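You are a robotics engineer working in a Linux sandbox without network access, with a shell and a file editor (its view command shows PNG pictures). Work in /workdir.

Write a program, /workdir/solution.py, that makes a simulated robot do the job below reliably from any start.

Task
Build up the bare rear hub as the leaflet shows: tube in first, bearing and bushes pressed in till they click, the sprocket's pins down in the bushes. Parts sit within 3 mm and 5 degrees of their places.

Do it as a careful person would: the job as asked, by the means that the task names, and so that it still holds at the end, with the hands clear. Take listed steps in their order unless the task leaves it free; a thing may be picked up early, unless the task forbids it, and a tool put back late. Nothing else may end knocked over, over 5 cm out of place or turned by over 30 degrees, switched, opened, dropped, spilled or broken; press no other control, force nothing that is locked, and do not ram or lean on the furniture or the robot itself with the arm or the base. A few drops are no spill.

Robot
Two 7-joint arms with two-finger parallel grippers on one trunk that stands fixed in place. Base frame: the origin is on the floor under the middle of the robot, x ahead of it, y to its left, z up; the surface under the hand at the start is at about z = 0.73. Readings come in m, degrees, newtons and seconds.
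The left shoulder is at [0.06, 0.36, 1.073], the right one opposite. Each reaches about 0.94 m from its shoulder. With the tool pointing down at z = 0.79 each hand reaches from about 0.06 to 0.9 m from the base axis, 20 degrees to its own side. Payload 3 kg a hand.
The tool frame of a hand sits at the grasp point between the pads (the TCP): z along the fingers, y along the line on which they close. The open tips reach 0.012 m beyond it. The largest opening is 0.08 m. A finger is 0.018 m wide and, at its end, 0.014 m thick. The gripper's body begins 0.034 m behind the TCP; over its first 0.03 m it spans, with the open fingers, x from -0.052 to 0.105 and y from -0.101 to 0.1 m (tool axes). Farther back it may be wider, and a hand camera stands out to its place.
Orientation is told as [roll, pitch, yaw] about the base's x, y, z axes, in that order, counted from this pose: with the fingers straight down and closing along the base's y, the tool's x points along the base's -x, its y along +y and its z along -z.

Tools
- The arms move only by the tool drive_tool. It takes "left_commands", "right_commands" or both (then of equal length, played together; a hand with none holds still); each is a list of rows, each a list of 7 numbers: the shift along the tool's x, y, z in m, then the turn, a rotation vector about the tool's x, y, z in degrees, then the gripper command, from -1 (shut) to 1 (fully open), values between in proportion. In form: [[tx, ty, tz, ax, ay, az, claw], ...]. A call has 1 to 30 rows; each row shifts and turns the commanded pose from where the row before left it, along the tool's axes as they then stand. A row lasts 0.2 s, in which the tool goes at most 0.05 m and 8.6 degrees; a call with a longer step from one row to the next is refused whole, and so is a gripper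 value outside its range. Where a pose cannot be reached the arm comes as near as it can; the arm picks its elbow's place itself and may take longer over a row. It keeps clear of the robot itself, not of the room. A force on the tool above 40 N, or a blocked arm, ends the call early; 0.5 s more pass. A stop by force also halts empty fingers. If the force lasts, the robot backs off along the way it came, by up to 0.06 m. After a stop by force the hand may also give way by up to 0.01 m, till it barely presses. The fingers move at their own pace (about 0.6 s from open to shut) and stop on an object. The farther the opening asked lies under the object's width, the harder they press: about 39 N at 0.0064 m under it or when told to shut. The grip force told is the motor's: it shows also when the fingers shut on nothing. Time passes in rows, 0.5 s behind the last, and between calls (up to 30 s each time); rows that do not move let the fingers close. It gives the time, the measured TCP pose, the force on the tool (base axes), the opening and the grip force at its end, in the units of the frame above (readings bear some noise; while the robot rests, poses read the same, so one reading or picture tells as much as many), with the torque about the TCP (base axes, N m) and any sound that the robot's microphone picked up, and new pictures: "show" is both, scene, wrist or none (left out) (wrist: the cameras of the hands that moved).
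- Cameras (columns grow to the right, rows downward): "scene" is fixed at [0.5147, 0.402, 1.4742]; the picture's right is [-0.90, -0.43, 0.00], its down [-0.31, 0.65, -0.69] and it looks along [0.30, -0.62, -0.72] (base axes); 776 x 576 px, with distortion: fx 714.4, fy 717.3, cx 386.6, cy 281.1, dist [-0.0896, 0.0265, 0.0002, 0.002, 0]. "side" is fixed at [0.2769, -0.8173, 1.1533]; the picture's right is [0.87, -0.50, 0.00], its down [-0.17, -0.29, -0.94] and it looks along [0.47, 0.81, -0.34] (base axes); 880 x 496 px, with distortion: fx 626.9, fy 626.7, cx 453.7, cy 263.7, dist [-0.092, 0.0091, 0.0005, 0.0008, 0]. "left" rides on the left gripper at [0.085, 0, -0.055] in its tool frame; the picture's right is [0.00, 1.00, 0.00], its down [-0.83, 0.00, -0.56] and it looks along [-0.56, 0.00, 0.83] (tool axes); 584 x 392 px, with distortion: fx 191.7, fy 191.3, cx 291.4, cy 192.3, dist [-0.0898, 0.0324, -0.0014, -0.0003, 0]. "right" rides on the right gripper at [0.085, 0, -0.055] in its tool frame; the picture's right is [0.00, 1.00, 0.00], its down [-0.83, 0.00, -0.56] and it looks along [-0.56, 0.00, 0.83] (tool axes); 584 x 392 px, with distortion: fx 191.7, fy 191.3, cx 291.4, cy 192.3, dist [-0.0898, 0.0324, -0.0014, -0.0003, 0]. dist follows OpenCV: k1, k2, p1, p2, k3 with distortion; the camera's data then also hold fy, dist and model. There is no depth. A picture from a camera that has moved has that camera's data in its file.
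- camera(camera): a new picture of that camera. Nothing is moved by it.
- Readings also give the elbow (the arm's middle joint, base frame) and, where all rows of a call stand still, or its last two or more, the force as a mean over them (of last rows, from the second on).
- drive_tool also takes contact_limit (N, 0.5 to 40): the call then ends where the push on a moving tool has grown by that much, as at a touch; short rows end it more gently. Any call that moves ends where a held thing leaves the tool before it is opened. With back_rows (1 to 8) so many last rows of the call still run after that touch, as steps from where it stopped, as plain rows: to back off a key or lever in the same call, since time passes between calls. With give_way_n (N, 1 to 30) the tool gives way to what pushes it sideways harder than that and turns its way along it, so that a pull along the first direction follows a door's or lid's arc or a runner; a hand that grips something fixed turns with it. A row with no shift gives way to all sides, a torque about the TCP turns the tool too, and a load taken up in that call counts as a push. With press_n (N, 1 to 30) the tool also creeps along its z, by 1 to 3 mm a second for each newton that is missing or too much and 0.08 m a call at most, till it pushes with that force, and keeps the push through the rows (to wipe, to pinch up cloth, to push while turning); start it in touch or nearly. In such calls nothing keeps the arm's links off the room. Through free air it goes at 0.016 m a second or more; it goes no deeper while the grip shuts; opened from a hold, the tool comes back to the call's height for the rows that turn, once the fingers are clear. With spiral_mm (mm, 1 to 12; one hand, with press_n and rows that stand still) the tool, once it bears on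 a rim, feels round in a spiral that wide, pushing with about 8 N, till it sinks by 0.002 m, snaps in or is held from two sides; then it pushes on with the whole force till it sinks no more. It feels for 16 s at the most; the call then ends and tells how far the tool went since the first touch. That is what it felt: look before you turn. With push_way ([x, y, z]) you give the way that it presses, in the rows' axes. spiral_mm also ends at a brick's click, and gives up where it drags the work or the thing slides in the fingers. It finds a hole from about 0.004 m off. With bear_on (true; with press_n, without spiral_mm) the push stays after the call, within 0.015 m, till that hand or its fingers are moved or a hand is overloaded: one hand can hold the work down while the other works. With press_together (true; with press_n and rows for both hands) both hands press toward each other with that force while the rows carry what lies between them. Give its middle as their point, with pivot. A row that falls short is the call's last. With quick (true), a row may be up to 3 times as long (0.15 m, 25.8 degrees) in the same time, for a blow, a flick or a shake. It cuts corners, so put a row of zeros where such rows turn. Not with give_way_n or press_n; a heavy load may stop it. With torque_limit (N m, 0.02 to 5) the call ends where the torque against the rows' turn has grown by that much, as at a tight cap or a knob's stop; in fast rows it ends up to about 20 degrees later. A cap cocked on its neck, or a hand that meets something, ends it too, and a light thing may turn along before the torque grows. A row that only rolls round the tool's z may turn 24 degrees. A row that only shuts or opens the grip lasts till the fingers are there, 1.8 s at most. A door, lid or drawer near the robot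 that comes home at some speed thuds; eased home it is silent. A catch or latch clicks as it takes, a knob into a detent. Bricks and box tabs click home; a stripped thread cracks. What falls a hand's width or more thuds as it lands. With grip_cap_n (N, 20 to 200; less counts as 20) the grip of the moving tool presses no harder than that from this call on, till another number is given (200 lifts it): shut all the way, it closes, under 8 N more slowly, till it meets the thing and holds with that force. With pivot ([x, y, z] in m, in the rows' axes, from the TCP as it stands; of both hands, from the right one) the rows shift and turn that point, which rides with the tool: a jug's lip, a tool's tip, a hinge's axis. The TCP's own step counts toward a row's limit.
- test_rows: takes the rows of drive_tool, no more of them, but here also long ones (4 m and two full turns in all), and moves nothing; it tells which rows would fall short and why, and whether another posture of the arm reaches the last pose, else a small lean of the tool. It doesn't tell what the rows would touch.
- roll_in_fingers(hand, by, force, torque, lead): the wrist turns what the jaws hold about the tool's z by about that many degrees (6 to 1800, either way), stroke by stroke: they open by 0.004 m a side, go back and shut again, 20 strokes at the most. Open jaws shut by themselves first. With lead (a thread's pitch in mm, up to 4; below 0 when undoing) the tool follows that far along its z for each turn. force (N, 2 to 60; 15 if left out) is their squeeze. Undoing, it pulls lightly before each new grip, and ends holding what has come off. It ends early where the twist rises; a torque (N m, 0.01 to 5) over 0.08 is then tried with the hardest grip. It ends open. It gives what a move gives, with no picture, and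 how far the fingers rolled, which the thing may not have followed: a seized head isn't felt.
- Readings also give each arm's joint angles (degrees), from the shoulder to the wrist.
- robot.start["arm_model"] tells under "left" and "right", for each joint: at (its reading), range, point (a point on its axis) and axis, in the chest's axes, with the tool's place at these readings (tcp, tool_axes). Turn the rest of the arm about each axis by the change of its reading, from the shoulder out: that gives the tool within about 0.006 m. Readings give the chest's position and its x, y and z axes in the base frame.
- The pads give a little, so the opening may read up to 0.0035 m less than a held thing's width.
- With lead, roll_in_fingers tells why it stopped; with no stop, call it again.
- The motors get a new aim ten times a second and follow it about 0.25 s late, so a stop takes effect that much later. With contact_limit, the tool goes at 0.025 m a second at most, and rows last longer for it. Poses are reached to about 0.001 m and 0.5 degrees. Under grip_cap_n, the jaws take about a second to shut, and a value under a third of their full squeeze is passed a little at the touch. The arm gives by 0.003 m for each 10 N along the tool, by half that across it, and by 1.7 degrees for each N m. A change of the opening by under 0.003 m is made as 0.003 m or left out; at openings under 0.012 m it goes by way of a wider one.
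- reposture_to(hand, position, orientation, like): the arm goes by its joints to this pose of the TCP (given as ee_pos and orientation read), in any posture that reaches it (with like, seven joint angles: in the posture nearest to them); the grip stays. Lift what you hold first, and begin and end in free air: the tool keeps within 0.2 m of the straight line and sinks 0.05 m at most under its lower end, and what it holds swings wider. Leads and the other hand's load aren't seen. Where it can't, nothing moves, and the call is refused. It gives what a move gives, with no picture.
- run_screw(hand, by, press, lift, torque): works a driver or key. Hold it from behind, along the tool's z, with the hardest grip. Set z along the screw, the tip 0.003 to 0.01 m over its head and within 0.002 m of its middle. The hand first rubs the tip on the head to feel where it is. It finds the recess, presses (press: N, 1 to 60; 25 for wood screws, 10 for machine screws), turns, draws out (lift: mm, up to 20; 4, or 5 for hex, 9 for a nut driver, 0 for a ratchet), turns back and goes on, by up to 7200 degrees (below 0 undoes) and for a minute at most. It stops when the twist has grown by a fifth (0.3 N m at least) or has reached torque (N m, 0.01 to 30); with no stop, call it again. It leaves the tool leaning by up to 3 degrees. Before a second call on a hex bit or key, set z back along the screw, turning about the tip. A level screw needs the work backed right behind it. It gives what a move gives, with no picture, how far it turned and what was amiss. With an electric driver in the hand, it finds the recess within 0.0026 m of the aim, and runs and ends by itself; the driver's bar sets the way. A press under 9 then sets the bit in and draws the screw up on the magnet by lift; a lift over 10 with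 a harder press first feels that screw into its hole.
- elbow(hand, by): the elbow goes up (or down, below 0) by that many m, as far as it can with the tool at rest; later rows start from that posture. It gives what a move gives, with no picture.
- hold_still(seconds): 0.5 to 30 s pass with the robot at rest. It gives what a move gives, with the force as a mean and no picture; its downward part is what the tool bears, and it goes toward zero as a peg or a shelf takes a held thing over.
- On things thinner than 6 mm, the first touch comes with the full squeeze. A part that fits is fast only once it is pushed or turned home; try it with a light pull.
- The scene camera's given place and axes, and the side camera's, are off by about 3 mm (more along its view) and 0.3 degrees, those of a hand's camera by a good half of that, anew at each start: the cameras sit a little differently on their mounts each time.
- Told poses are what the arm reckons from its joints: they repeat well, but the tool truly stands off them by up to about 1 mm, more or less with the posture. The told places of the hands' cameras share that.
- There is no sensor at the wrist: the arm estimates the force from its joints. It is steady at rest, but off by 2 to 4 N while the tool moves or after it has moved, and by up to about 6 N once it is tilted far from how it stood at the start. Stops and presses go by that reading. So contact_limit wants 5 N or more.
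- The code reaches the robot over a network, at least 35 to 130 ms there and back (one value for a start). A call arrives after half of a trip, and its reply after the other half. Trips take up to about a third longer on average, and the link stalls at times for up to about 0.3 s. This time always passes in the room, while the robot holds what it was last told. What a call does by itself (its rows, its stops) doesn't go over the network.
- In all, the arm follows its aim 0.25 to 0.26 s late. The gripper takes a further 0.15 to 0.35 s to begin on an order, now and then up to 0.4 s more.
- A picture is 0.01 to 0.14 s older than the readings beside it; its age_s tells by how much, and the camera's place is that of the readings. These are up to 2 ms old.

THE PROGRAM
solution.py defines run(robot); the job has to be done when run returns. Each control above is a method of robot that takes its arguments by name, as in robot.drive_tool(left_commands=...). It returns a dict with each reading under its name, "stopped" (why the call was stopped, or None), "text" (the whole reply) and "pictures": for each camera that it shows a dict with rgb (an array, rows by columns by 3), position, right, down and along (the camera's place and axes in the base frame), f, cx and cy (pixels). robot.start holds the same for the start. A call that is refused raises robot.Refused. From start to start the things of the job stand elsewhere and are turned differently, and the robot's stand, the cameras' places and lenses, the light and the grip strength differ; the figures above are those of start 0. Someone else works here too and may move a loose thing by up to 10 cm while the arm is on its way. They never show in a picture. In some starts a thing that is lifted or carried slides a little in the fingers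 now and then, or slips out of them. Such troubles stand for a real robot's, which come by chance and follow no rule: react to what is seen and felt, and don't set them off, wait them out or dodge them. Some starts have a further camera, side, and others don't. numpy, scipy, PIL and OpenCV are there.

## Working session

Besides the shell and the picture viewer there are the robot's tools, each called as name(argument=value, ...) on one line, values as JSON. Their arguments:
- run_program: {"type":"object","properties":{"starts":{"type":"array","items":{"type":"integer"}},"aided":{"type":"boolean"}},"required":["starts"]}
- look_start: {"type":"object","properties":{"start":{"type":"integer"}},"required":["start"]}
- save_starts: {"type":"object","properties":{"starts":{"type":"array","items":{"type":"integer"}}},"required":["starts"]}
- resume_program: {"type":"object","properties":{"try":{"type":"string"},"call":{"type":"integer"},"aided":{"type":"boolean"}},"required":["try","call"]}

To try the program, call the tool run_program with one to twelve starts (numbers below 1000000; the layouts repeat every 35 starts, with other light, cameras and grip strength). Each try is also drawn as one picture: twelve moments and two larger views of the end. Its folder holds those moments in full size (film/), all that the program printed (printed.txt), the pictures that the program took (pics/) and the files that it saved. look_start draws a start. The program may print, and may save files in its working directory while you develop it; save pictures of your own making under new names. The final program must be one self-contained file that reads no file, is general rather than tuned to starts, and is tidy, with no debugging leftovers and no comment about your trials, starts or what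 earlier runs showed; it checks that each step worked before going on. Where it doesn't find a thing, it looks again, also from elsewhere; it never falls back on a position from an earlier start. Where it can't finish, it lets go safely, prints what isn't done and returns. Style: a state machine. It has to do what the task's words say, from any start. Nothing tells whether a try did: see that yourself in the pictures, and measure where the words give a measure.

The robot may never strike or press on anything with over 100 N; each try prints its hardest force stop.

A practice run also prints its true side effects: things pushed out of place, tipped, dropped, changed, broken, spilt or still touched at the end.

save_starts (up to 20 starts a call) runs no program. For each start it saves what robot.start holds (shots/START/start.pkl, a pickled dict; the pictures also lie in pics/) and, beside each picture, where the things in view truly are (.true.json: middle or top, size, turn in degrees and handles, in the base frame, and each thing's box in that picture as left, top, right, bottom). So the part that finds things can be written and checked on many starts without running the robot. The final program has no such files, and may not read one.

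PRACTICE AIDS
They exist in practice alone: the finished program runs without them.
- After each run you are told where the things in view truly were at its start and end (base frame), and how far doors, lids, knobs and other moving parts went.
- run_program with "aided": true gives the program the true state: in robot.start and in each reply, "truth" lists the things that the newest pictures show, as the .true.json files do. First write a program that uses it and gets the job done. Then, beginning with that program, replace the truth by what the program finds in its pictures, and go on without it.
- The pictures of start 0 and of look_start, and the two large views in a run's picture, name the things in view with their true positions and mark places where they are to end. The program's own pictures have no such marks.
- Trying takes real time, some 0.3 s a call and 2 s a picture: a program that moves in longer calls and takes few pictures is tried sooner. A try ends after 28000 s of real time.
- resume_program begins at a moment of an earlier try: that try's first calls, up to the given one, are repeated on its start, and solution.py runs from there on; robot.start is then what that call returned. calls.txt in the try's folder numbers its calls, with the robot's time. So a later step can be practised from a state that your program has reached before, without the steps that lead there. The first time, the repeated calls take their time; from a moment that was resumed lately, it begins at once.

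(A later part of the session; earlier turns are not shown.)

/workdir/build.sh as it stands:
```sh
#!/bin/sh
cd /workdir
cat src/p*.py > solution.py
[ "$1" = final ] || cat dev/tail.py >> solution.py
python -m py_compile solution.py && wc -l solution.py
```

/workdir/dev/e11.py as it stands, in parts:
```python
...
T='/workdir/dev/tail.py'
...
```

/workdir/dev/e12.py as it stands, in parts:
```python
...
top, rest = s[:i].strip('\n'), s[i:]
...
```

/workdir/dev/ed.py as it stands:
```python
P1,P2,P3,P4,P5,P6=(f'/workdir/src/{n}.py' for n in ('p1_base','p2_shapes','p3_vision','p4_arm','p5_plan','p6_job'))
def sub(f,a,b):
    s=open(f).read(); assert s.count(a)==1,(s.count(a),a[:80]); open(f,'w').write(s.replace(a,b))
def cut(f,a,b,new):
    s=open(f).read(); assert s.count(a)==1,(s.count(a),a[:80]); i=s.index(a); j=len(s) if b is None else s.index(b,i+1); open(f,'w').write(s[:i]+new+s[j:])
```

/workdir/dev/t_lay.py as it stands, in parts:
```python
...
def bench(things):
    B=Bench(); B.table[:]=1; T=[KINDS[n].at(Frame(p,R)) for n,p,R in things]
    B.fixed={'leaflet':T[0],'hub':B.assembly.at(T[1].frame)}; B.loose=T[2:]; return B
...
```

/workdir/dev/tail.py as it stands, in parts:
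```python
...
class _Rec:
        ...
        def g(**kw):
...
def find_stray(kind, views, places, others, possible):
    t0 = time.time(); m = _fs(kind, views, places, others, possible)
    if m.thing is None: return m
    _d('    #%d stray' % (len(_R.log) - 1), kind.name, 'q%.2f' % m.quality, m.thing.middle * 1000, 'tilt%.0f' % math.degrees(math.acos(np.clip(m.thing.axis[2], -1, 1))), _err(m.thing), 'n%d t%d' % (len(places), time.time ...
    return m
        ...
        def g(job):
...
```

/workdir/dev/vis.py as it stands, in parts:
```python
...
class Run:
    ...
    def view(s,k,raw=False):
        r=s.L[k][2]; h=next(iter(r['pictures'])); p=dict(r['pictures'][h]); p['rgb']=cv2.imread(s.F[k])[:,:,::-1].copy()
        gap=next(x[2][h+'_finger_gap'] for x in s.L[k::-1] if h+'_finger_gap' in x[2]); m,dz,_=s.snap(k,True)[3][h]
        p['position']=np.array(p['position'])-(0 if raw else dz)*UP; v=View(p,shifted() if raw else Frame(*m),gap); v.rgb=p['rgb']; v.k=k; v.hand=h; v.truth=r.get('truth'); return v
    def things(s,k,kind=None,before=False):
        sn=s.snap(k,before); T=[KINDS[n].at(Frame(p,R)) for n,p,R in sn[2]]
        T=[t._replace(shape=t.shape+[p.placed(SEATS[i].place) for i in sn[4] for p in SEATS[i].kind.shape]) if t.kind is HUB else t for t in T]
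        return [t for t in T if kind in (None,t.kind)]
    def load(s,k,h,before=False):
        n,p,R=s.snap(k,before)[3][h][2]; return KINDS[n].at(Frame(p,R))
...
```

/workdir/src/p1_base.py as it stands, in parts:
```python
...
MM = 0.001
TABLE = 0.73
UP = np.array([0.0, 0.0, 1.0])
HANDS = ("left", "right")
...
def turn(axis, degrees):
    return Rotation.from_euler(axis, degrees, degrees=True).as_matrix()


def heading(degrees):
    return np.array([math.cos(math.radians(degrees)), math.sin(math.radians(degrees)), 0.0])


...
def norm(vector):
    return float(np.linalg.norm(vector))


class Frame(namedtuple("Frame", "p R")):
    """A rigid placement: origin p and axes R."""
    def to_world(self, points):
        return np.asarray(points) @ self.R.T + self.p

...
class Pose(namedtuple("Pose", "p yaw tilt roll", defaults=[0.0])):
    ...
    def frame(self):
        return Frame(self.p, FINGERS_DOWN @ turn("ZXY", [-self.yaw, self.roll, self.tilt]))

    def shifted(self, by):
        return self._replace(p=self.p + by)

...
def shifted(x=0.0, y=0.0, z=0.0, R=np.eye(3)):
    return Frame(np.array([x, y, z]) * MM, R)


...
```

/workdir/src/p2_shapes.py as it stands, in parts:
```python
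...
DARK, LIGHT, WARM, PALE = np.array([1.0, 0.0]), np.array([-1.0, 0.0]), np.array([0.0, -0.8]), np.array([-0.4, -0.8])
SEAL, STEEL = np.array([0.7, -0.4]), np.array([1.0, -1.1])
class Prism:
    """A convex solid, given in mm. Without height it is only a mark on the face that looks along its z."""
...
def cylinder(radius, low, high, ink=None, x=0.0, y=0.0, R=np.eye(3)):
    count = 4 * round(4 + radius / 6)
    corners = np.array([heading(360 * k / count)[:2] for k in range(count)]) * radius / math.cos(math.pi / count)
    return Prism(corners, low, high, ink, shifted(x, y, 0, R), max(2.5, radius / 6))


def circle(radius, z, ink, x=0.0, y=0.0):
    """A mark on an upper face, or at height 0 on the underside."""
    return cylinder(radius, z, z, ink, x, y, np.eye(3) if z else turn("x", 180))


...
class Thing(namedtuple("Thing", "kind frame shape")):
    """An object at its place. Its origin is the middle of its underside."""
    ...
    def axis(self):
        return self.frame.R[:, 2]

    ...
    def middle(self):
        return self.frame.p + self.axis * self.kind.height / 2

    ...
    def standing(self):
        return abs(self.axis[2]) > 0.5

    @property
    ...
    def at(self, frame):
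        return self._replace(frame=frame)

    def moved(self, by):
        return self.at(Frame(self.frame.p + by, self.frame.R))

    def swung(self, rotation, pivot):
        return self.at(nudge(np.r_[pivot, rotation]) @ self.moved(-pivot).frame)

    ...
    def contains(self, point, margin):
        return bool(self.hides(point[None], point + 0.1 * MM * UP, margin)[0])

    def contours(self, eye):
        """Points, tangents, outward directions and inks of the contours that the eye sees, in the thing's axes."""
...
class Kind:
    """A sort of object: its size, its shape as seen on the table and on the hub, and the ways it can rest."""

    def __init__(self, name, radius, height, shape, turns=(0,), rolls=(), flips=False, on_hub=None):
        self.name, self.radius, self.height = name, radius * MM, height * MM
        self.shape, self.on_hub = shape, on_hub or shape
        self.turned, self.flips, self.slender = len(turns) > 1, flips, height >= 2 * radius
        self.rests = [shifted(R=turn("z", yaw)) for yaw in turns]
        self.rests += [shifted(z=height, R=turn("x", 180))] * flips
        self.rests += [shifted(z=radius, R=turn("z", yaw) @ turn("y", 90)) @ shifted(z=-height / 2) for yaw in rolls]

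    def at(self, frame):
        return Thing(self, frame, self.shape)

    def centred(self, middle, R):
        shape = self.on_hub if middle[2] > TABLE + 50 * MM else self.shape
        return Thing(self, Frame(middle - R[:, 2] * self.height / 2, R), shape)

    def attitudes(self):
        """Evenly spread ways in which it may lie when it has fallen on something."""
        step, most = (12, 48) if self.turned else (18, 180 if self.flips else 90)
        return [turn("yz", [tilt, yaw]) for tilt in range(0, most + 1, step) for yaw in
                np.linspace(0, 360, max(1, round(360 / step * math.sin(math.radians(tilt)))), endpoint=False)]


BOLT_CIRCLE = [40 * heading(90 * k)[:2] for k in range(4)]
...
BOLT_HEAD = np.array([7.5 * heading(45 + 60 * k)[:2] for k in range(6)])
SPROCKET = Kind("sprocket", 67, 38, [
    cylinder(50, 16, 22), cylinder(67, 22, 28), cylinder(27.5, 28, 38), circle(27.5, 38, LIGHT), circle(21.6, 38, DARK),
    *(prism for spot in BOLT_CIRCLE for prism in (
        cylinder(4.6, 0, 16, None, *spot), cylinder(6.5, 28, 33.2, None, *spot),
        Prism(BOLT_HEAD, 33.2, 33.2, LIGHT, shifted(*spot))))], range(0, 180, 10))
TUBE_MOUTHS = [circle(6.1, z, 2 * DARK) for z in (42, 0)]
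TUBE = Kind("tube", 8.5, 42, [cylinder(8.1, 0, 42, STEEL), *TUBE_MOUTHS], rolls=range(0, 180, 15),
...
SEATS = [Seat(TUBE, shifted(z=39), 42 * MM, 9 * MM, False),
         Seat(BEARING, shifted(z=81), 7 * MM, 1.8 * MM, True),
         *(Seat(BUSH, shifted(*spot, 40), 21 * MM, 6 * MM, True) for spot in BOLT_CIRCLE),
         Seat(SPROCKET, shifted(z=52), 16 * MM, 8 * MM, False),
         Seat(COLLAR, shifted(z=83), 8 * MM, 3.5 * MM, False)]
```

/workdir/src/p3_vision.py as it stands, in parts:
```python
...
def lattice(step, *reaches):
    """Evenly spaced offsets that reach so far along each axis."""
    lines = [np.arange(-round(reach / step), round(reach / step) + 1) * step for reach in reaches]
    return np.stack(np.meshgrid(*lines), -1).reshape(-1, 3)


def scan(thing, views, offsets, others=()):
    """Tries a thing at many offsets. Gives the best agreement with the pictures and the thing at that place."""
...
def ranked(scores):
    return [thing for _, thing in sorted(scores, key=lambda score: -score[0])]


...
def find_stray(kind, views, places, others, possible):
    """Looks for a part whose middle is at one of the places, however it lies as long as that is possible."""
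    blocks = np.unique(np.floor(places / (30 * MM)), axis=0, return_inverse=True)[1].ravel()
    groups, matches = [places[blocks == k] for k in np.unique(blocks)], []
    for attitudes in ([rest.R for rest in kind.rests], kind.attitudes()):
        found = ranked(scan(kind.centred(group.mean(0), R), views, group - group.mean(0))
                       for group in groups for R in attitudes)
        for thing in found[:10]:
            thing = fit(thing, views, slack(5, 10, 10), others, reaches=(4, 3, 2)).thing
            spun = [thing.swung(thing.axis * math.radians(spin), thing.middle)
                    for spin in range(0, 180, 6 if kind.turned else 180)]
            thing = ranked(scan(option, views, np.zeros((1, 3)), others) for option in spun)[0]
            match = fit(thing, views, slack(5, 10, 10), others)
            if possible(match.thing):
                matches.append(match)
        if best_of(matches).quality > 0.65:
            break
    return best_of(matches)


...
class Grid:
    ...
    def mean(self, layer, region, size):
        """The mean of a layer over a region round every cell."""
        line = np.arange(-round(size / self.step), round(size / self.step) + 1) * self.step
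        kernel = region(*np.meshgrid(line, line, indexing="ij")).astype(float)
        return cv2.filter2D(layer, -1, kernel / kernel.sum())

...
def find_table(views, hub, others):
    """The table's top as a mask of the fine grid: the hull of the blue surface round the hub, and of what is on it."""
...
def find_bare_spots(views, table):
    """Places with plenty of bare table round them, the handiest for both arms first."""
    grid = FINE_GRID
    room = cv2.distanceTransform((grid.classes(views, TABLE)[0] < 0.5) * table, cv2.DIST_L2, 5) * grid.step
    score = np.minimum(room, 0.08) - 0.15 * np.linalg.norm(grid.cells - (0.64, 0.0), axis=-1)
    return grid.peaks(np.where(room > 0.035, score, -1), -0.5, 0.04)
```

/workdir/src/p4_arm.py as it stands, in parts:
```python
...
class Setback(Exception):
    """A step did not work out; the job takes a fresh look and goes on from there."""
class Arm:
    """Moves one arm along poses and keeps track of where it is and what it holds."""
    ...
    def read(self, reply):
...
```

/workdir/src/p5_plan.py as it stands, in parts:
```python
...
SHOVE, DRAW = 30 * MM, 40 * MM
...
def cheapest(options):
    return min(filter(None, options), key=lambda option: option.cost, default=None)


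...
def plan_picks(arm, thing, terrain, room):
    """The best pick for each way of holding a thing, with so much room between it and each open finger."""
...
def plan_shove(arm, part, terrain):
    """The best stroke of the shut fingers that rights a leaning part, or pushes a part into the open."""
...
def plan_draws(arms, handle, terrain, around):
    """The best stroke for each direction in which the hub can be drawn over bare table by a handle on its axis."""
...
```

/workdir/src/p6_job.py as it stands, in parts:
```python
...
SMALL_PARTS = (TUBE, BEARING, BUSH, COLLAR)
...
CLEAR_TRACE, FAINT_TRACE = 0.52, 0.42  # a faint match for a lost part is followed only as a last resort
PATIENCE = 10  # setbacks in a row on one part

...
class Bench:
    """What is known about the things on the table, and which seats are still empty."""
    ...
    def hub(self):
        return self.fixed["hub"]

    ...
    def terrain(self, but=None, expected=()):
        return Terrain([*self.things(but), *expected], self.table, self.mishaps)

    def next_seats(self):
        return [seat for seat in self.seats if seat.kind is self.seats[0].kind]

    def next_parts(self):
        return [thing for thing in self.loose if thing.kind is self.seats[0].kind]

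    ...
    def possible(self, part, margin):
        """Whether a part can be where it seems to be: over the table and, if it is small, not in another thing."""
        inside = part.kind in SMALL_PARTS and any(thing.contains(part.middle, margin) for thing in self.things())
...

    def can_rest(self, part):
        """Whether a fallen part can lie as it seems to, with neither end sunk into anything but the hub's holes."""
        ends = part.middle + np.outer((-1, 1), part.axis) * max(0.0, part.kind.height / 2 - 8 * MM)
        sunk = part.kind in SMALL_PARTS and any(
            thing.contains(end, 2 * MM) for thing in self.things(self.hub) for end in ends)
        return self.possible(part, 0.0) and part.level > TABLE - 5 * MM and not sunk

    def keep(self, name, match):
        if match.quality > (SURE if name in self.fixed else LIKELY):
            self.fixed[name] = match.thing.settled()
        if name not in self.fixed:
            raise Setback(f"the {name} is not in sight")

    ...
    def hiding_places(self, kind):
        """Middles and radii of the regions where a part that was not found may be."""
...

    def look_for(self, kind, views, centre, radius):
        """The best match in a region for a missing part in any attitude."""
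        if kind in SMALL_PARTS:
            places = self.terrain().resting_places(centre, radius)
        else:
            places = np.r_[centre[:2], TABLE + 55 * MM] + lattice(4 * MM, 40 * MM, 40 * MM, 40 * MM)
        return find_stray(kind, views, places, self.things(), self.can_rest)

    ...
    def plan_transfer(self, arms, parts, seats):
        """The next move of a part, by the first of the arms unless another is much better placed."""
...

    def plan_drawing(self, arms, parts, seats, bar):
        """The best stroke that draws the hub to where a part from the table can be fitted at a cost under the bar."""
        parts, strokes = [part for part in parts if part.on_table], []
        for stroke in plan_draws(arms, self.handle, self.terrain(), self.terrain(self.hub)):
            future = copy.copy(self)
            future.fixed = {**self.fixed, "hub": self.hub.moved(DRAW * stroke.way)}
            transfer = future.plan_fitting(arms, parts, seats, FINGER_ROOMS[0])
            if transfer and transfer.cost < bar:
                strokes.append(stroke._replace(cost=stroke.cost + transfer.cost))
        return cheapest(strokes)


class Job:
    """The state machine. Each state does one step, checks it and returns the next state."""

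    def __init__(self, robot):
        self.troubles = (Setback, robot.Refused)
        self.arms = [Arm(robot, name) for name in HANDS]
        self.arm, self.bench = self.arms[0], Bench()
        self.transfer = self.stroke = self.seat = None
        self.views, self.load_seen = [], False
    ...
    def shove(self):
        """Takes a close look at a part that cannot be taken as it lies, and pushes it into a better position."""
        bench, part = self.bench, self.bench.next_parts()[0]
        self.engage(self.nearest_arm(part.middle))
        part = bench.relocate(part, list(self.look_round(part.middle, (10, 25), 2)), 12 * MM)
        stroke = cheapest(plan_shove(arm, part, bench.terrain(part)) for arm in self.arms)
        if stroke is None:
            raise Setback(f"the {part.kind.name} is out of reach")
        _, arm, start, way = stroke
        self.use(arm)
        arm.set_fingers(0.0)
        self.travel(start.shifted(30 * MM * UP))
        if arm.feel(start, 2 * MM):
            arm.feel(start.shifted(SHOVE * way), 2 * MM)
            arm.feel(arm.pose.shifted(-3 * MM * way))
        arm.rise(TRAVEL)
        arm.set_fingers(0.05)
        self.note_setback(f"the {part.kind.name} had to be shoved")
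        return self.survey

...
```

```bash
cd /workdir; grep -E "^(search|shove|draw_hub|approach|grasp|carry|align|set_down|end|  !!)|stray|MOVED" runs/029_start236/diag.txt | cut -c1-140 | tail -48 | head -30; echo; grep -E "^(search|shove|draw_hub|  !!)|stray|relocate bush" runs/029_start237/diag.txt | cut -c1-140 | tail -40 | head -16; python - <<'E'
import cv2,glob,numpy as np
ims=[]
for s,idx in ((236,(-1,-2,-3)),(237,(-1,-2,-5))):
    fs=sorted(glob.glob(f'runs/029_start{s}/pics/*.png'),key=lambda f:int(f.split('/')[-1].split('_')[0]))
    ims.append(np.hstack([cv2.imread(fs[i])[:330,50:540] for i in idx]))
cv2.imwrite('dev/o.png',np.vstack(ims))
E
```

```text
  !! DROP bush [678.7 -75.7 880. ]
  !! test drop
approach #199 t1102 right bush [ 591.8 -145.7  744. ] c6.4 y120 t15 r0 room12 [40.  0. 40.]
grasp #202 t1112 right bush [ 591.7 -146.1  744. ] c4.4 y120 t15 r0 room12 [40.  0. 40.]
carry #210 t1137 right
align #212 t1144 right
approach #234 t1230 right bush [580.9 -62.2 744. ] c4.9 y150 t10 r0 room12 [ -0. -40.  40.]
grasp #237 t1250 right bush [580.8 -62.  744. ] c4.9 y150 t10 r0 room12 [ -0. -40.  40.]
carry #245 t1277 right
align #247 t1292 right
approach #269 t1376 right bush [678.5 -75.8 744. ] c8.5 y165 t15 r0 room12 [ 0. 40. 40.]
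grasp #272 t1396 right bush [678.9 -75.7 744. ] c8.5 y165 t15 r0 room12 [ 0. 40. 40.]
carry #280 t1432 right
align #283 t1444 right
approach #314 t1560 left bush [805.3 124.6 744. ] c10.2 y-180 t20 r0 room12 [-40.   0.  40.]
grasp #317 t1569 left bush [805.  126.9 744. ] c6.1 y-180 t15 r0 room12 [-40.   0.  40.]
carry #325 t1607 left
align #327 t1616 left
approach #350 t1710 right sprocket [ 599.5 -298.5  749. ] c6.4 y59 t15 r0 room12 [ 0.  0. 52.]
grasp #353 t1725 right sprocket [ 599.3 -298.5  749. ] c4.4 y59 t15 r0 room12 [ 0.  0. 52.]
  !! the sprocket slipped out of the fingers
approach #373 t1821 right sprocket [ 586.6 -290.9  749. ] c6.4 y58 t15 r0 room12 [ 0.  0. 52.]
grasp #376 t1833 right sprocket [ 587.1 -291.1  749. ] c4.4 y58 t15 r0 room12 [ 0.  0. 52.]
carry #384 t1861 right
  !! the sprocket slipped out of the fingers
approach #397 t1996 right sprocket [ 582.2 -207.2  749. ] c6.4 y48 t15 r0 room12 [ 0.  0. 52.]
grasp #400 t2012 right sprocket [ 582.3 -207.3  749. ] c4.4 y48 t15 r0 room12 [ 0.  0. 52.]
carry #408 t2046 right
    #410 cl sprocket q0.71 err[ 1.1 -2.1  0.2] tilt0 MOVED [-12.9  -0.2  46.4] up15.3
align #410 t2064 right

shove #289 t1448 right
    #295 relocate bush q0.60 [826.2  91.8 741.9] err[ 0.2 -0.2 -0.1] tilt90
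    #295 relocate bush q0.60 [826.2  91.8 741.9] err[ 0.2 -0.2 -0.1] tilt90
  !! the bush had to be shoved
shove #313 t1609 right
    #318 relocate bush q0.48 [833.5  77.2 741.9] err[ 0.5  0.2 -0.1] tilt90
    #318 relocate bush q0.48 [833.5  77.2 741.9] err[ 0.5  0.2 -0.1] tilt90
  !! the bush is out of reach
shove #327 t1727 right
    #332 relocate bush q0.48 [833.2  76.6 741.9] err[ 0.2 -0.4 -0.1] tilt90
    #332 relocate bush q0.23 [838.4  75.5 742. ] err[ 5.4 -1.5  0. ] tilt90
  !! the bush is out of reach
shove #342 t1852 right
    #347 relocate bush q0.52 [833.7  77.  741.9] err[ 0.7 -0.  -0.1] tilt90
    #347 relocate bush q0.51 [833.7  77.  741.9] err[ 0.7 -0.  -0.1] tilt90
  !! the bush is out of reach
```

View /workdir/dev/o.png

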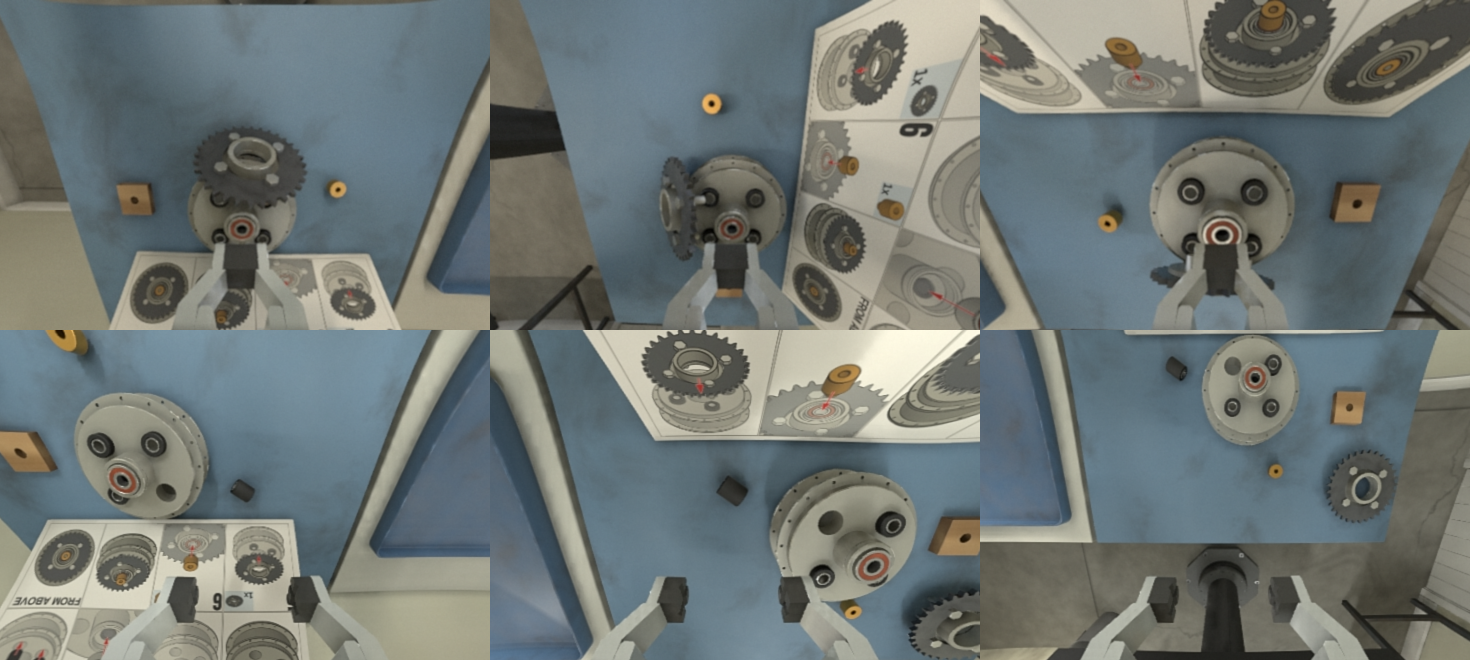

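```bash
cd /workdir && sed -n '/^grasp #400/,/^survey/p' runs/029_start236/diag.txt | cut -c1-170; grep stray runs/029_start236/diag.txt | cut -c1-130 | tail -5; cd dev && cat > t_236.py <<'E'
from vis import *
exec(''.join(open(f).read() for f in sorted(glob.glob('/workdir/src/p[4-6]*.py'))))
r=Run('029_start236'); k=max(r.F); print([x for x in r.L[k][2]['truth'] if 'sprocket' in x['name']])
i=[i for i,s in enumerate(r.S) if s[0]=='search'][-1]; ks=[j for j in sorted(r.F) if r.S[i-1][1]<j<=r.S[i][1]]; print(ks)
V=[r.view(j) for j in ks[:3]]; T=r.things(ks[0])
B=Bench(); B.table[:]=1; B.fixed={'leaflet':T[0],'hub':T[1]}; B.loose=T[2:]; B.seats=SEATS[6:]; B.bare_spots=[np.array([.62,.12,TABLE])]
c=np.array([.71,-.091,.785]); pl=c+lattice(4*MM,8*MM,8*MM,8*MM)
SPROCKET.attitudes=lambda:[turn("yz",[t,y]) for t in (48,60,72) for y in range(150,210,12)]
m=find_stray(SPROCKET,V,pl,B.things(),lambda t:True); print(m.quality,m.thing.middle*1000,m.thing.axis*100,np.degrees(np.arccos(m.thing.axis[2])),m.thing.level*1000)
pickle.dump(tuple(m.thing.frame),open('spr236.pkl','wb'))
Thing.standing=property(lambda s: abs(s.axis[2])>.5 or s.kind is SPROCKET)
B.loose.append(m.thing); arms=[Arm(types.SimpleNamespace(start=r.L[0][2]),h) for h in HANDS]
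t=B.plan_transfer(arms,[m.thing],B.next_seats()); print(t and (t.cost,t.arm.name,t.pick,t.room,t.seat is not None))
for a in arms: print(a.name,[(round(c.cost),c.pose) for c in plan_picks(a,B.handle,B.terrain(),7*MM)][:2]); s=plan_shove(a,m.thing,B.terrain(m.thing)); print(s and (s.cost,s.start,s.way))
E
python t_236.py
```

```text
grasp #400 t2012 right sprocket [ 582.3 -207.3  749. ] c4.4 y48 t15 r0 room12 [ 0.  0. 52.]
    #403 relocate sprocket q0.88 [ 582.3 -207.5  748.9] err[ 0.3 -1.5 -0.1] tilt0
    #405 r 12 {'contact_limit': 8} [ 582.2 -206.5  773.5] F [-0.8, 0.3, -0.3] g 0.0798 
    #407 fit grasp sprocket q0.87 err[ 0.3 -1.7  0.1] tilt0 load [-11.6  -0.1  42.2] up15.1
carry #408 t2046 right
    #410 cl sprocket q0.71 err[ 1.1 -2.1  0.2] tilt0 MOVED [-12.9  -0.2  46.4] up15.3
    #410 relocate_hub hub q0.85 [ 780.8 -103.3  773.9] err[ 0.8 -2.3 -0.1] tilt0 435
align #410 t2064 right
    #411 r 6 {} [ 774.5 -102.3  881.2] F [-1.4, 0.3, -0.2] g 0.0 stopped in row 4 (right hand): the held thing left the tool; the comma
  !! the sprocket slipped out of the fingers
recover #411 t2073 right
survey #411 t2073 right
    #57 stray tube q0.69 [757.6 -64.8 798.4] tilt91 err[ 0.6 -1.8  0.4] tilt91 n69021 t7
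    #430 stray sprocket q0.23 [742.3 -74.2 778.8] tilt46 err[32.3 16.8 -6.2] tilt57 n9261 t26
    #447 stray sprocket q0.23 [744.1 -79.7 781.3] tilt39 err[34.1 11.3 -3.7] tilt57 n9261 t32
    #465 stray sprocket q0.27 [799.7 -75.6 770.9] tilt6 err[ 89.7  15.4 -14.1] tilt57 n9261 t31
    #483 stray sprocket q0.23 [ 741.8 -104.9  806.1] tilt4 err[ 31.8 -13.9  21.1] tilt57 n9261 t29
[{'name': 'rear sprocket', 'centre': [0.71, -0.091, 0.785], 'size': [0.135, 0.135, 0.038], 'yaw': -102.0, 'tilt': 57, 'foot_top_z': [0.709, 0.86]}]
[478, 481, 483]
0.7435535744605434 [711.3 -92.9 784.6] [-82.7   9.4  55.4] 56.34013014135956 730.4479537162248
(np.float64(18.91173350095475), 'left', Pose(p=array([ 0.7, -0.1,  0.8]), yaw=np.float64(-11.897912518579673), tilt=np.float64(-15.962940874064035), roll=np.float64(-8.014827991542045)), 0.012, True)
left [(8, Pose(p=array([ 0.8, -0.1,  0.8]), yaw=np.float64(-190.0), tilt=np.float64(24.999999999999996), roll=np.float64(0.0))), (10, Pose(p=array([ 0.8, -0.1,  0.8]), yaw=np.float64(-195.0), tilt=np.float64(20.000000000000004), roll=np.float64(0.0)))]
(np.float64(-10.387656086232722), Pose(p=array([0.8, 0.1, 0.8]), yaw=-210.0, tilt=15, roll=0.0), array([-0.5, -0.9,  0. ]))
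right [(4, Pose(p=array([ 0.8, -0.1,  0.8]), yaw=np.float64(185.0), tilt=np.float64(14.999999999999996), roll=np.float64(0.0))), (4, Pose(p=array([ 0.8, -0.1,  0.8]), yaw=np.float64(180.0), tilt=np.float64(10.000000000000002), roll=np.float64(0.0)))]
(np.float64(-32.773959517330916), Pose(p=array([ 0.8, -0.1,  0.8]), yaw=180.0, tilt=15, roll=0.0), array([-1.,  0.,  0.]))
```

```bash
cd /workdir/dev && cat > e21.py <<'E'
from ed import *
sub(P2, '''        return abs(self.axis[2]) > 0.5
''', '''        return abs(self.axis[2]) > 0.5 or self.kind.turned
''')
sub(P2, '(12, 48) if self.turned', '(12, 72) if self.turned')
sub(P6, '''            places = np.r_[centre[:2], TABLE + 55 * MM] + lattice(4 * MM, 40 * MM, 40 * MM, 40 * MM)
''', '''            offsets = lattice(4 * MM, radius + 10 * MM, radius + 10 * MM, 40 * MM)
            places = np.r_[centre[:2], TABLE + 55 * MM] + offsets[np.hypot(*offsets.T[:2]) < radius + 15 * MM]
''')
sub(P6, '''                strokes.append(stroke._replace(cost=stroke.cost + transfer.cost))
        return cheapest(strokes)
''', '''                strokes.append(stroke._replace(cost=stroke.cost + transfer.cost))
        return cheapest(strokes)

    def plan_parting(self, arms, part):
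        """The best stroke that draws the hub away from a part that lies beside it."""
        away = (self.hub.middle - part.middle) * (1 - UP)
        if not 0.06 < norm(away) < 0.2:
            return None
        return cheapest(stroke._replace(cost=stroke.cost - 100 * stroke.way @ away / norm(away))
                        for stroke in plan_draws(arms, self.handle, self.terrain(), self.terrain(self.hub))
                        if stroke.way @ away > 0)
''')
sub(P6, '''        if stroke is None:
            raise Setback(f"the {part.kind.name} is out of reach")
''', '''        if stroke is None:
            self.stroke = bench.plan_parting(self.arms, part)
            if self.stroke:
                return self.draw_hub
            raise Setback(f"the {part.kind.name} is out of reach")
''')
E
python e21.py && cat > t_237.py <<'E'
from vis import *
exec(''.join(open(f).read() for f in sorted(glob.glob('/workdir/src/p[4-6]*.py'))))
if sys.argv[1]=='a':
    r=Run('029_start237'); i=[i for i,s in enumerate(r.S) if s[0]=='survey'][-1]; ks=[j for j in sorted(r.F) if r.S[i-1][1]<j<=r.S[i][1]]
    V=[r.view(j) for j in ks]; T=r.things(ks[-1]); done=r.S[i][4]
    B=Bench(); B.fixed={'leaflet':T[0],'hub':T[1]}; B.loose=T[2:]; B.seats=[s for j,s in enumerate(SEATS) if j not in done]
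    B.table=find_table(V,B.hub,B.loose); B.bare_spots=find_bare_spots(V,B.table); arms=[Arm(types.SimpleNamespace(start=r.L[0][2]),h) for h in HANDS]
    part=B.next_parts()[0]; print(part.middle*1000,part.axis*100)
    for n in range(4):
        t=B.plan_transfer(arms,[part],B.next_seats()); s=cheapest(plan_shove(a,part,B.terrain(part)) for a in arms)
        print(B.hub.middle*1000,'transfer',t and (t.cost,t.arm.name,t.pick,t.seat is not None),'shove',s and (s.arm.name,s.way,s.start),flush=True)
        if t: break
        s=B.plan_parting(arms,part); print(' part',s and (s.arm.name,s.way))
        if not s: break
        B.fixed['hub']=B.hub.moved(DRAW*s.way)
else:
    r=Run('029_start236'); V=[r.view(j) for j in (478,481,483)]; T=r.things(478)
    B=Bench(); B.table[:]=1; B.fixed={'leaflet':T[0],'hub':T[1]}; B.loose=T[2:]; t0=time.time()
    m=B.look_for(SPROCKET,V,*B.hiding_places(SPROCKET)[0]); print(m.quality,m.thing.middle*1000,m.thing.axis*100,time.time()-t0)
E
(python t_237.py a & python t_237.py b; wait)
```

```text
[833.2  77.2 742. ] [56.8 82.3  0. ]
[784.6 -42.1 774. ] transfer None shove None
 part ('right', array([-0.5, -0.9,  0. ]))
[764.6 -76.7 774. ] transfer None shove ('left', array([-1. ,  0.3,  0. ]), Pose(p=array([0.9, 0.1, 0.8]), yaw=-195.0, tilt=30, roll=0.0))
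 part ('right', array([ 0.5, -0.9,  0. ]))
[ 784.6 -111.4  774. ] transfer None shove ('left', array([-1., -0.,  0.]), Pose(p=array([0.9, 0.1, 0.7]), yaw=-180.0, tilt=30, roll=0.0))
 part None
0.24981484777036891 [697.5 -90.1 787.8] [-47.5  -0.9  88. ] 185.73075103759766
```

```bash
cd /workdir/dev && cat > t_236b.py <<'E'
from vis import *
exec(''.join(open(f).read() for f in sorted(glob.glob('/workdir/src/p[4-6]*.py'))))
from multiprocessing import Pool
r=Run('029_start236'); V=[r.view(j) for j in (478,481,483)]; T=r.things(478); hub=T[1]
true=SPROCKET.at(Frame(*pickle.load(open('spr236.pkl','rb'))))
print([len(v.contours(true)[0]) for v in V],[round(scan(true,[v],np.zeros((1,3)))[0],2) for v in V], scan(true,V,np.zeros((1,3)))[0])
for sp in (15,30,45): print('spin',sp,scan(true.swung(true.axis*math.radians(sp),true.middle),V,lattice(MM,2*MM,2*MM,2*MM))[0])
radius=.104; offsets = lattice(4 * MM, radius + 10 * MM, radius + 10 * MM, 40 * MM)
places = np.r_[hub.middle[:2], TABLE + 55 * MM] + offsets[np.hypot(*offsets.T[:2]) < radius + 15 * MM]
blocks = np.unique(np.floor(places / (30 * MM)), axis=0, return_inverse=True)[1].ravel()
groups=[places[blocks == k] for k in np.unique(blocks)]
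def one(g): return [(s,t.frame) for s,t in (scan(SPROCKET.centred(g.mean(0), R), V, g - g.mean(0)) for R in SPROCKET.attitudes())]
with Pool(2) as p: sc=sorted((x for l in p.map(one,groups) for x in l),key=lambda s:-s[0])
sc=[(s,SPROCKET.at(f)) for s,f in sc[:3000]]
n=0
for i,(s,t) in enumerate(sc):
    ok=norm(t.middle-true.middle)<8*MM and t.axis@true.axis>.96
    if i<8 or ok and n<3: n+=ok; print(i,round(s,2),(t.middle*1000).round(),(t.axis*100).round(),round(t.level*1000),ok)
pickle.dump([(s,tuple(t.frame)) for s,t in sc],open('sc236.pkl','wb'))
E
python t_236b.py
```

```text
[0, 122, 140] [np.float64(0.0), np.float64(0.41), np.float64(0.76)] 0.6090475153040003
spin 15 0.2396182178580848
spin 30 0.2933152117852355
spin 45 0.30773479560204536
0 0.27 [797. -94. 817.] [-69. -65.  31.] 754 False
1 0.24 [709. -94. 781.] [-95. -10.  31.] 718 False
2 0.23 [869. -34. 745.] [95.  0. 31.] 682 False
3 0.23 [713. -90. 757.] [-90. -30.  31.] 694 False
4 0.23 [761. -94. 813.] [ 62. -72.  31.] 750 False
5 0.23 [869. -62. 749.] [95.  0. 31.] 686 False
6 0.22 [865. -66. 801.] [95.  0. 31.] 738 False
7 0.22 [801. -94. 809.] [-69. -65.  31.] 746 False
9 0.21 [709. -94. 781.] [-95.  10.  31.] 718 True
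21 0.19 [713. -90. 785.] [-87.   0.  50.] 728 True
52 0.17 [713. -94. 789.] [-84.  21.  50.] 732 True
```

```bash
cd /workdir/dev && cat > e22.py <<'E'
from ed import *
cut(P6, '    def can_rest(self, part):', '    def keep(self', '''    def can_rest(self, part):
        """Whether a fallen part can lie as it seems to. Only a small part's ends may dip into the hub's holes."""
        if part.kind in SMALL_PARTS:
            probes = part.middle + np.outer((-1, 1), part.axis) * max(0.0, part.kind.height / 2 - 8 * MM)
        else:
            probes = part.frame.to_world([60 * MM * heading(angle) + 25 * MM * UP for angle in range(0, 360, 30)])
        solids = self.things(self.hub if part.kind in SMALL_PARTS else None)
        sunk = (thing.contains(probe, 1 * MM) for thing in solids for probe in probes)
        return self.possible(part, 0.0) and part.level > TABLE - 5 * MM and not any(sunk)

''')
sub(P3, '        for thing in found[:10]:', '        for thing in itertools.islice(filter(possible, found), 10):')
E
python e22.py && cat > t_236c.py <<'E'
from vis import *
exec(''.join(open(f).read() for f in sorted(glob.glob('/workdir/src/p[4-6]*.py'))))
r=Run('029_start236'); true=SPROCKET.at(Frame(*pickle.load(open('spr236.pkl','rb'))))
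ii=[i for i,s in enumerate(r.S) if s[0]=='search'][-4:]
for i in ii[int(sys.argv[1])::2]:
    ks=[j for j in sorted(r.F) if r.S[i-1][1]<j<=r.S[i][1]][:3]; V=[r.view(j) for j in ks]; T=r.things(ks[0])
    B=Bench(); B.table[:]=1; B.fixed={'leaflet':T[0],'hub':T[1]}; B.loose=T[2:]; t0=time.time()
    m=B.look_for(SPROCKET,V,*B.hiding_places(SPROCKET)[0]); print(ks,[len(v.contours(true)[0]) for v in V],B.can_rest(true),round(m.quality,2),m.thing.middle*1000,m.thing.axis*100,round(time.time()-t0),flush=True)
E
(python t_236c.py 0 & python t_236c.py 1; wait)
```

```text
[425, 428, 430] [0, 140, 118] True 0.3 [700.3 -89.6 787.5] [-56.5  -2.7  82.5] 192
[443, 445, 447] [0, 140, 118] True 0.43 [679.8 -51.  821.7] [24.4 92.6 28.9] 194
[478, 481, 483] [0, 122, 140] True 0.74 [711.3 -92.9 784.6] [-82.7   9.4  55.4] 178
[460, 463, 465] [0, 122, 140] True 0.32 [706.1 -84.5 790. ] [-85.4 -39.9  33.4] 183
```

```bash
cd /workdir/dev
cat > t_236d.py <<'E'
from vis import *
exec(''.join(open(f).read() for f in sorted(glob.glob('/workdir/src/p[4-6]*.py'))))
r=Run('029_start236'); true=SPROCKET.at(Frame(*pickle.load(open('spr236.pkl','rb'))))
ii=[i for i,s in enumerate(r.S) if s[0]=='search'][-4:]
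body=SPROCKET.shape[:5]
variants={'plain':body,'rim':body+[circle(61,28,STEEL)],'rimdark':body+[circle(61,28,DARK)]}
for i in ii[int(sys.argv[1])::2]:
    ks=[j for j in sorted(r.F) if r.S[i-1][1]<j<=r.S[i][1]][:3]; V=[r.view(j) for j in ks]; T=r.things(ks[0])
    B=Bench(); B.table[:]=1; B.fixed={'leaflet':T[0],'hub':T[1]}; B.loose=T[2:]
    radius=.104; offsets = lattice(4 * MM, radius + 10 * MM, radius + 10 * MM, 40 * MM)
    places = np.r_[B.hub.middle[:2], TABLE + 55 * MM] + offsets[np.hypot(*offsets.T[:2]) < radius + 15 * MM]
    blocks = np.unique(np.floor(places / (30 * MM)), axis=0, return_inverse=True)[1].ravel()
    groups=[places[blocks == k] for k in np.unique(blocks)]
    for name,sh in list(variants.items())[:2]:
        t0=time.time()
        sc=sorted((scan(SPROCKET.centred(g.mean(0), R)._replace(shape=sh), V, g - g.mean(0)) for g in groups for R in SPROCKET.attitudes()),key=lambda s:-s[0])
        top=list(itertools.islice(((s,t) for s,t in sc if B.can_rest(t)),40))
        pickle.dump([tuple(t.frame) for s,t in top],open(f'c236_{i}_{name}.pkl','wb'))
        print(ks,name,round(time.time()-t0),'top %.2f'%top[0][0],[(j,round(float(s),2),round(norm(t.middle-true.middle)*1000),round(math.degrees(math.acos(t.axis@true.axis)))) for j,(s,t) in enumerate(top) if norm(t.middle-true.middle)<12*MM and t.axis@true.axis>.93][:4],flush=True)
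E
(python t_236d.py 0 & python t_236d.py 1; wait)
```

```text
[425, 428, 430] plain 72 top 0.33 [(0, 0.33, 7, 16), (1, 0.32, 2, 7), (18, 0.22, 5, 11), (19, 0.22, 11, 21)]
[443, 445, 447] plain 77 top 0.31 [(0, 0.31, 10, 16), (4, 0.25, 12, 18), (9, 0.24, 3, 7), (14, 0.22, 5, 20)]
[425, 428, 430] rim 102 top 0.24 [(2, 0.24, 10, 19), (6, 0.23, 2, 7), (31, 0.15, 7, 20), (36, 0.15, 5, 21)]
[443, 445, 447] rim 102 top 0.25 [(1, 0.22, 5, 10), (9, 0.18, 3, 7), (13, 0.18, 10, 19), (26, 0.16, 5, 20)]
[460, 463, 465] plain 67 top 0.33 [(0, 0.33, 10, 16), (1, 0.3, 3, 7), (3, 0.27, 8, 10), (4, 0.26, 2, 7)]
[478, 481, 483] plain 66 top 0.35 [(0, 0.35, 10, 16), (1, 0.34, 3, 7), (3, 0.28, 8, 10), (4, 0.27, 5, 7)]
[460, 463, 465] rim 109 top 0.25 [(1, 0.24, 3, 7), (4, 0.2, 2, 11), (5, 0.19, 8, 11), (6, 0.19, 2, 10)]
[478, 481, 483] rim 107 top 0.26 [(0, 0.26, 3, 7), (4, 0.2, 2, 10), (5, 0.2, 2, 11), (8, 0.18, 8, 11)]
```

```bash
cd /workdir/dev && cat > e23.py <<'E'
from ed import *
sub(P2, '''    """A sort of object: its size, its shape as seen on the table and on the hub, and the ways it can rest."""

    def __init__(self, name, radius, height, shape, turns=(0,), rolls=(), flips=False, on_hub=None):
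''', '''    """A sort of object: its size, its shape and the ways it can rest.

    When it has fallen, it is sought by the contours that are alike at any spin, or by those that show on the hub.
    """

    def __init__(self, name, radius, height, shape, turns=(0,), rolls=(), flips=False, plain=None, on_hub=None):
''')
sub(P2, '''        self.shape, self.on_hub = shape, on_hub or shape
''', '''        self.shape, self.plain, self.on_hub = shape, plain or shape, on_hub or plain or shape
''')
sub(P2, '''TABLE + 50 * MM else self.shape''', '''TABLE + 50 * MM else self.plain''')
cut(P2, 'SPROCKET = Kind(', 'TUBE_MOUTHS =', '''BOLTS = [prism for spot in BOLT_CIRCLE for prism in (
    cylinder(4.6, 0, 16, None, *spot), cylinder(6.5, 28, 33.2, None, *spot),
    Prism(BOLT_HEAD, 33.2, 33.2, LIGHT, shifted(*spot)))]
WHEEL = [cylinder(50, 16, 22), cylinder(67, 22, 28), cylinder(27.5, 28, 38),
         circle(27.5, 38, LIGHT), circle(21.6, 38, DARK)]
SPROCKET = Kind("sprocket", 67, 38, WHEEL + BOLTS, range(0, 180, 10), plain=WHEEL)
''')
sub(P3, '''            spun = [thing.swung(thing.axis * math.radians(spin), thing.middle)
                    for spin in range(0, 180, 6 if kind.turned else 180)]
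            thing = ranked(scan(option, views, np.zeros((1, 3)), others) for option in spun)[0]
''', '''            if kind.turned:
                spun = [kind.at(thing.frame @ shifted(R=turn("z", spin))) for spin in range(0, 180, 5)]
                thing = ranked(scan(option, views, lattice(MM, *[2 * MM] * 3), others) for option in spun)[0]
''')
E
python e23.py && (python t_236c.py 0 & python t_236c.py 1; wait)
```

```text
[425, 428, 430] [0, 140, 118] True 0.71 [711.3 -93.1 785. ] [-82.9   9.   55.3] 94
[443, 445, 447] [0, 140, 118] True 0.72 [711.1 -93.1 785. ] [-82.8   8.9  55.4] 94
[460, 463, 465] [0, 122, 140] True 0.75 [711.2 -93.  784.7] [-82.5   9.7  55.6] 94
[478, 481, 483] [0, 122, 140] True 0.74 [711.3 -92.9 784.6] [-82.7   9.5  55.4] 98
```

```bash
cd /workdir && python - <<'E'
import pickle
S=pickle.load(open('runs/029_start237/snaps.pkl','rb')); print(S[-2][4],[(s[0],s[1]) for s in S if 300<s[1]<330])
E
sed -i "s/^DROPS = {[^}]*}/DROPS = {}/; s/PREFILL = \[.*\]$/PREFILL = [0,1,2,3,4,5]/" dev/tail.py && ./build.sh && tail -2 solution.py | head -1
```

```text
[0, 1, 3, 4, 5] [('shove', 303), ('survey', 313), ('choose', 313), ('shove', 318), ('recover', 318), ('survey', 327), ('choose', 327)]
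1862 solution.py
DROPS = {}; DROP_RANGE = (.3, 1); PREFILL = [0,1,2,3,4,5]
```

resume_program(try="runs/029_start236", call=412, aided=true)

```text
start 236: the program ran to its end; ended at 976 s after 81 calls; force stops 0; side effects: none; picture: runs/030_start236/film.png
truly, at the start (base frame, m): bare rear hub middle [0.782, -0.101, 0.774], turned -91.0 degrees; black bearing spacer tube middle [0.708, 0.043, 0.751], turned -108.0 degrees; rear sprocket middle [0.599, -0.297, 0.749], turned 59.0 degrees; axle collar middle [0.753, 0.04, 0.742], turned -10.0 degrees; sealed wheel bearing middle [0.71, 0.108, 0.735], turned 54.0 degrees; rubber cush bush middle [0.58, -0.061, 0.744], turned 42.0 degrees; rubber cush bush middle [0.632, -0.091, 0.744], turned -49.0 degrees; rubber cush bush middle [0.805, 0.126, 0.744], turned -14.0 degrees; rubber cush bush middle [0.591, -0.144, 0.744], turned -2.0 degrees; collar block middle [0.775, -0.27, 0.737], turned -90.0 degrees
truly, at the end (base frame, m): bare rear hub middle [0.78, -0.101, 0.774], turned -91.0 degrees; black bearing spacer tube middle [0.78, -0.101, 0.79], turned 45.0 degrees; rear sprocket middle [0.78, -0.101, 0.801], turned 179.0 degrees; axle collar middle [0.78, -0.101, 0.825], turned 20.0 degrees; sealed wheel bearing middle [0.78, -0.101, 0.816], turned 131.0 degrees; rubber cush bush middle [0.751, -0.129, 0.784], turned -63.0 degrees; rubber cush bush middle [0.809, -0.073, 0.784], turned -4.0 degrees; rubber cush bush middle [0.752, -0.073, 0.784], turned -44.0 degrees; rubber cush bush middle [0.808, -0.13, 0.784], turned -3.0 degrees; blue plastic tray middle [0.76, 0.445, 0.745], turned -90.0 degrees
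The hub is built up.
```

```bash
cd /workdir && sed -i "s/PREFILL = \[.*\]$/PREFILL = [0,1,3,4,5]/" dev/tail.py && ./build.sh
```

```text
1862 solution.py
```

resume_program(try="runs/029_start237", call=318, aided=true)

```text
start 237: the program ran to its end; ended at 1319 s after 253 calls; force stops 0; side effects: none; picture: runs/031_start237/film.png
truly, at the start (base frame, m): bare rear hub middle [0.784, -0.042, 0.774], turned -90.0 degrees; black bearing spacer tube middle [0.607, 0.066, 0.751], turned -83.0 degrees; rear sprocket middle [0.637, -0.256, 0.749], turned -95.0 degrees; axle collar middle [0.665, -0.094, 0.742], turned 0.0 degrees; sealed wheel bearing middle [0.766, 0.112, 0.735], turned 45.0 degrees; rubber cush bush middle [0.842, 0.135, 0.744], turned -51.0 degrees; rubber cush bush middle [0.801, -0.161, 0.744], turned -60.0 degrees; rubber cush bush middle [0.612, -0.116, 0.744], turned 122.0 degrees; rubber cush bush middle [0.635, 0.192, 0.744], turned 103.0 degrees; collar block middle [0.775, -0.22, 0.737], turned -90.0 degrees
truly, at the end (base frame, m): bare rear hub middle [0.742, 0.0, 0.774], turned -90.0 degrees; black bearing spacer tube middle [0.742, 0.0, 0.79], turned -158.0 degrees; rear sprocket middle [0.742, 0.0, 0.801], turned -1.0 degrees; axle collar middle [0.742, 0.0, 0.825], turned 0.0 degrees; sealed wheel bearing middle [0.742, 0.0, 0.816], turned 49.0 degrees; rubber cush bush middle [0.771, 0.028, 0.784], turned 1.0 degrees; rubber cush bush middle [0.714, 0.028, 0.784], turned -15.0 degrees; rubber cush bush middle [0.714, -0.028, 0.784], turned -13.0 degrees; rubber cush bush middle [0.77, -0.029, 0.784], turned 63.0 degrees; blue plastic tray middle [0.76, 0.495, 0.745], turned -90.0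 degrees
Setback: the hub had to be drawn aside.
Setback: the bush had to be shoved.
Setback: the left hand cannot take the bush.
Setback: the bush had to be shoved.
Setback: the bush had to be set down.
Setback: the hub had to be drawn aside.
Setback: the hub had to be drawn aside.
The hub is built up.
```

```bash
cd /workdir && sed -i "s/PREFILL = \[.*\]$/PREFILL = []/" dev/tail.py && sed -i 's/^PATIENCE = 10 /PATIENCE = 14 /' src/p6_job.py && ./build.sh final && python dev/unused.py; diff dev/final_v2.py solution.py | grep -c '^[<>]'; grep -n -E "truth|pickle|open\(|_d\(" solution.py; tail -3 solution.py; cp solution.py dev/final_v3.py
```

```text
1742 solution.py
95

def run(robot):
    Job(robot).run()
```

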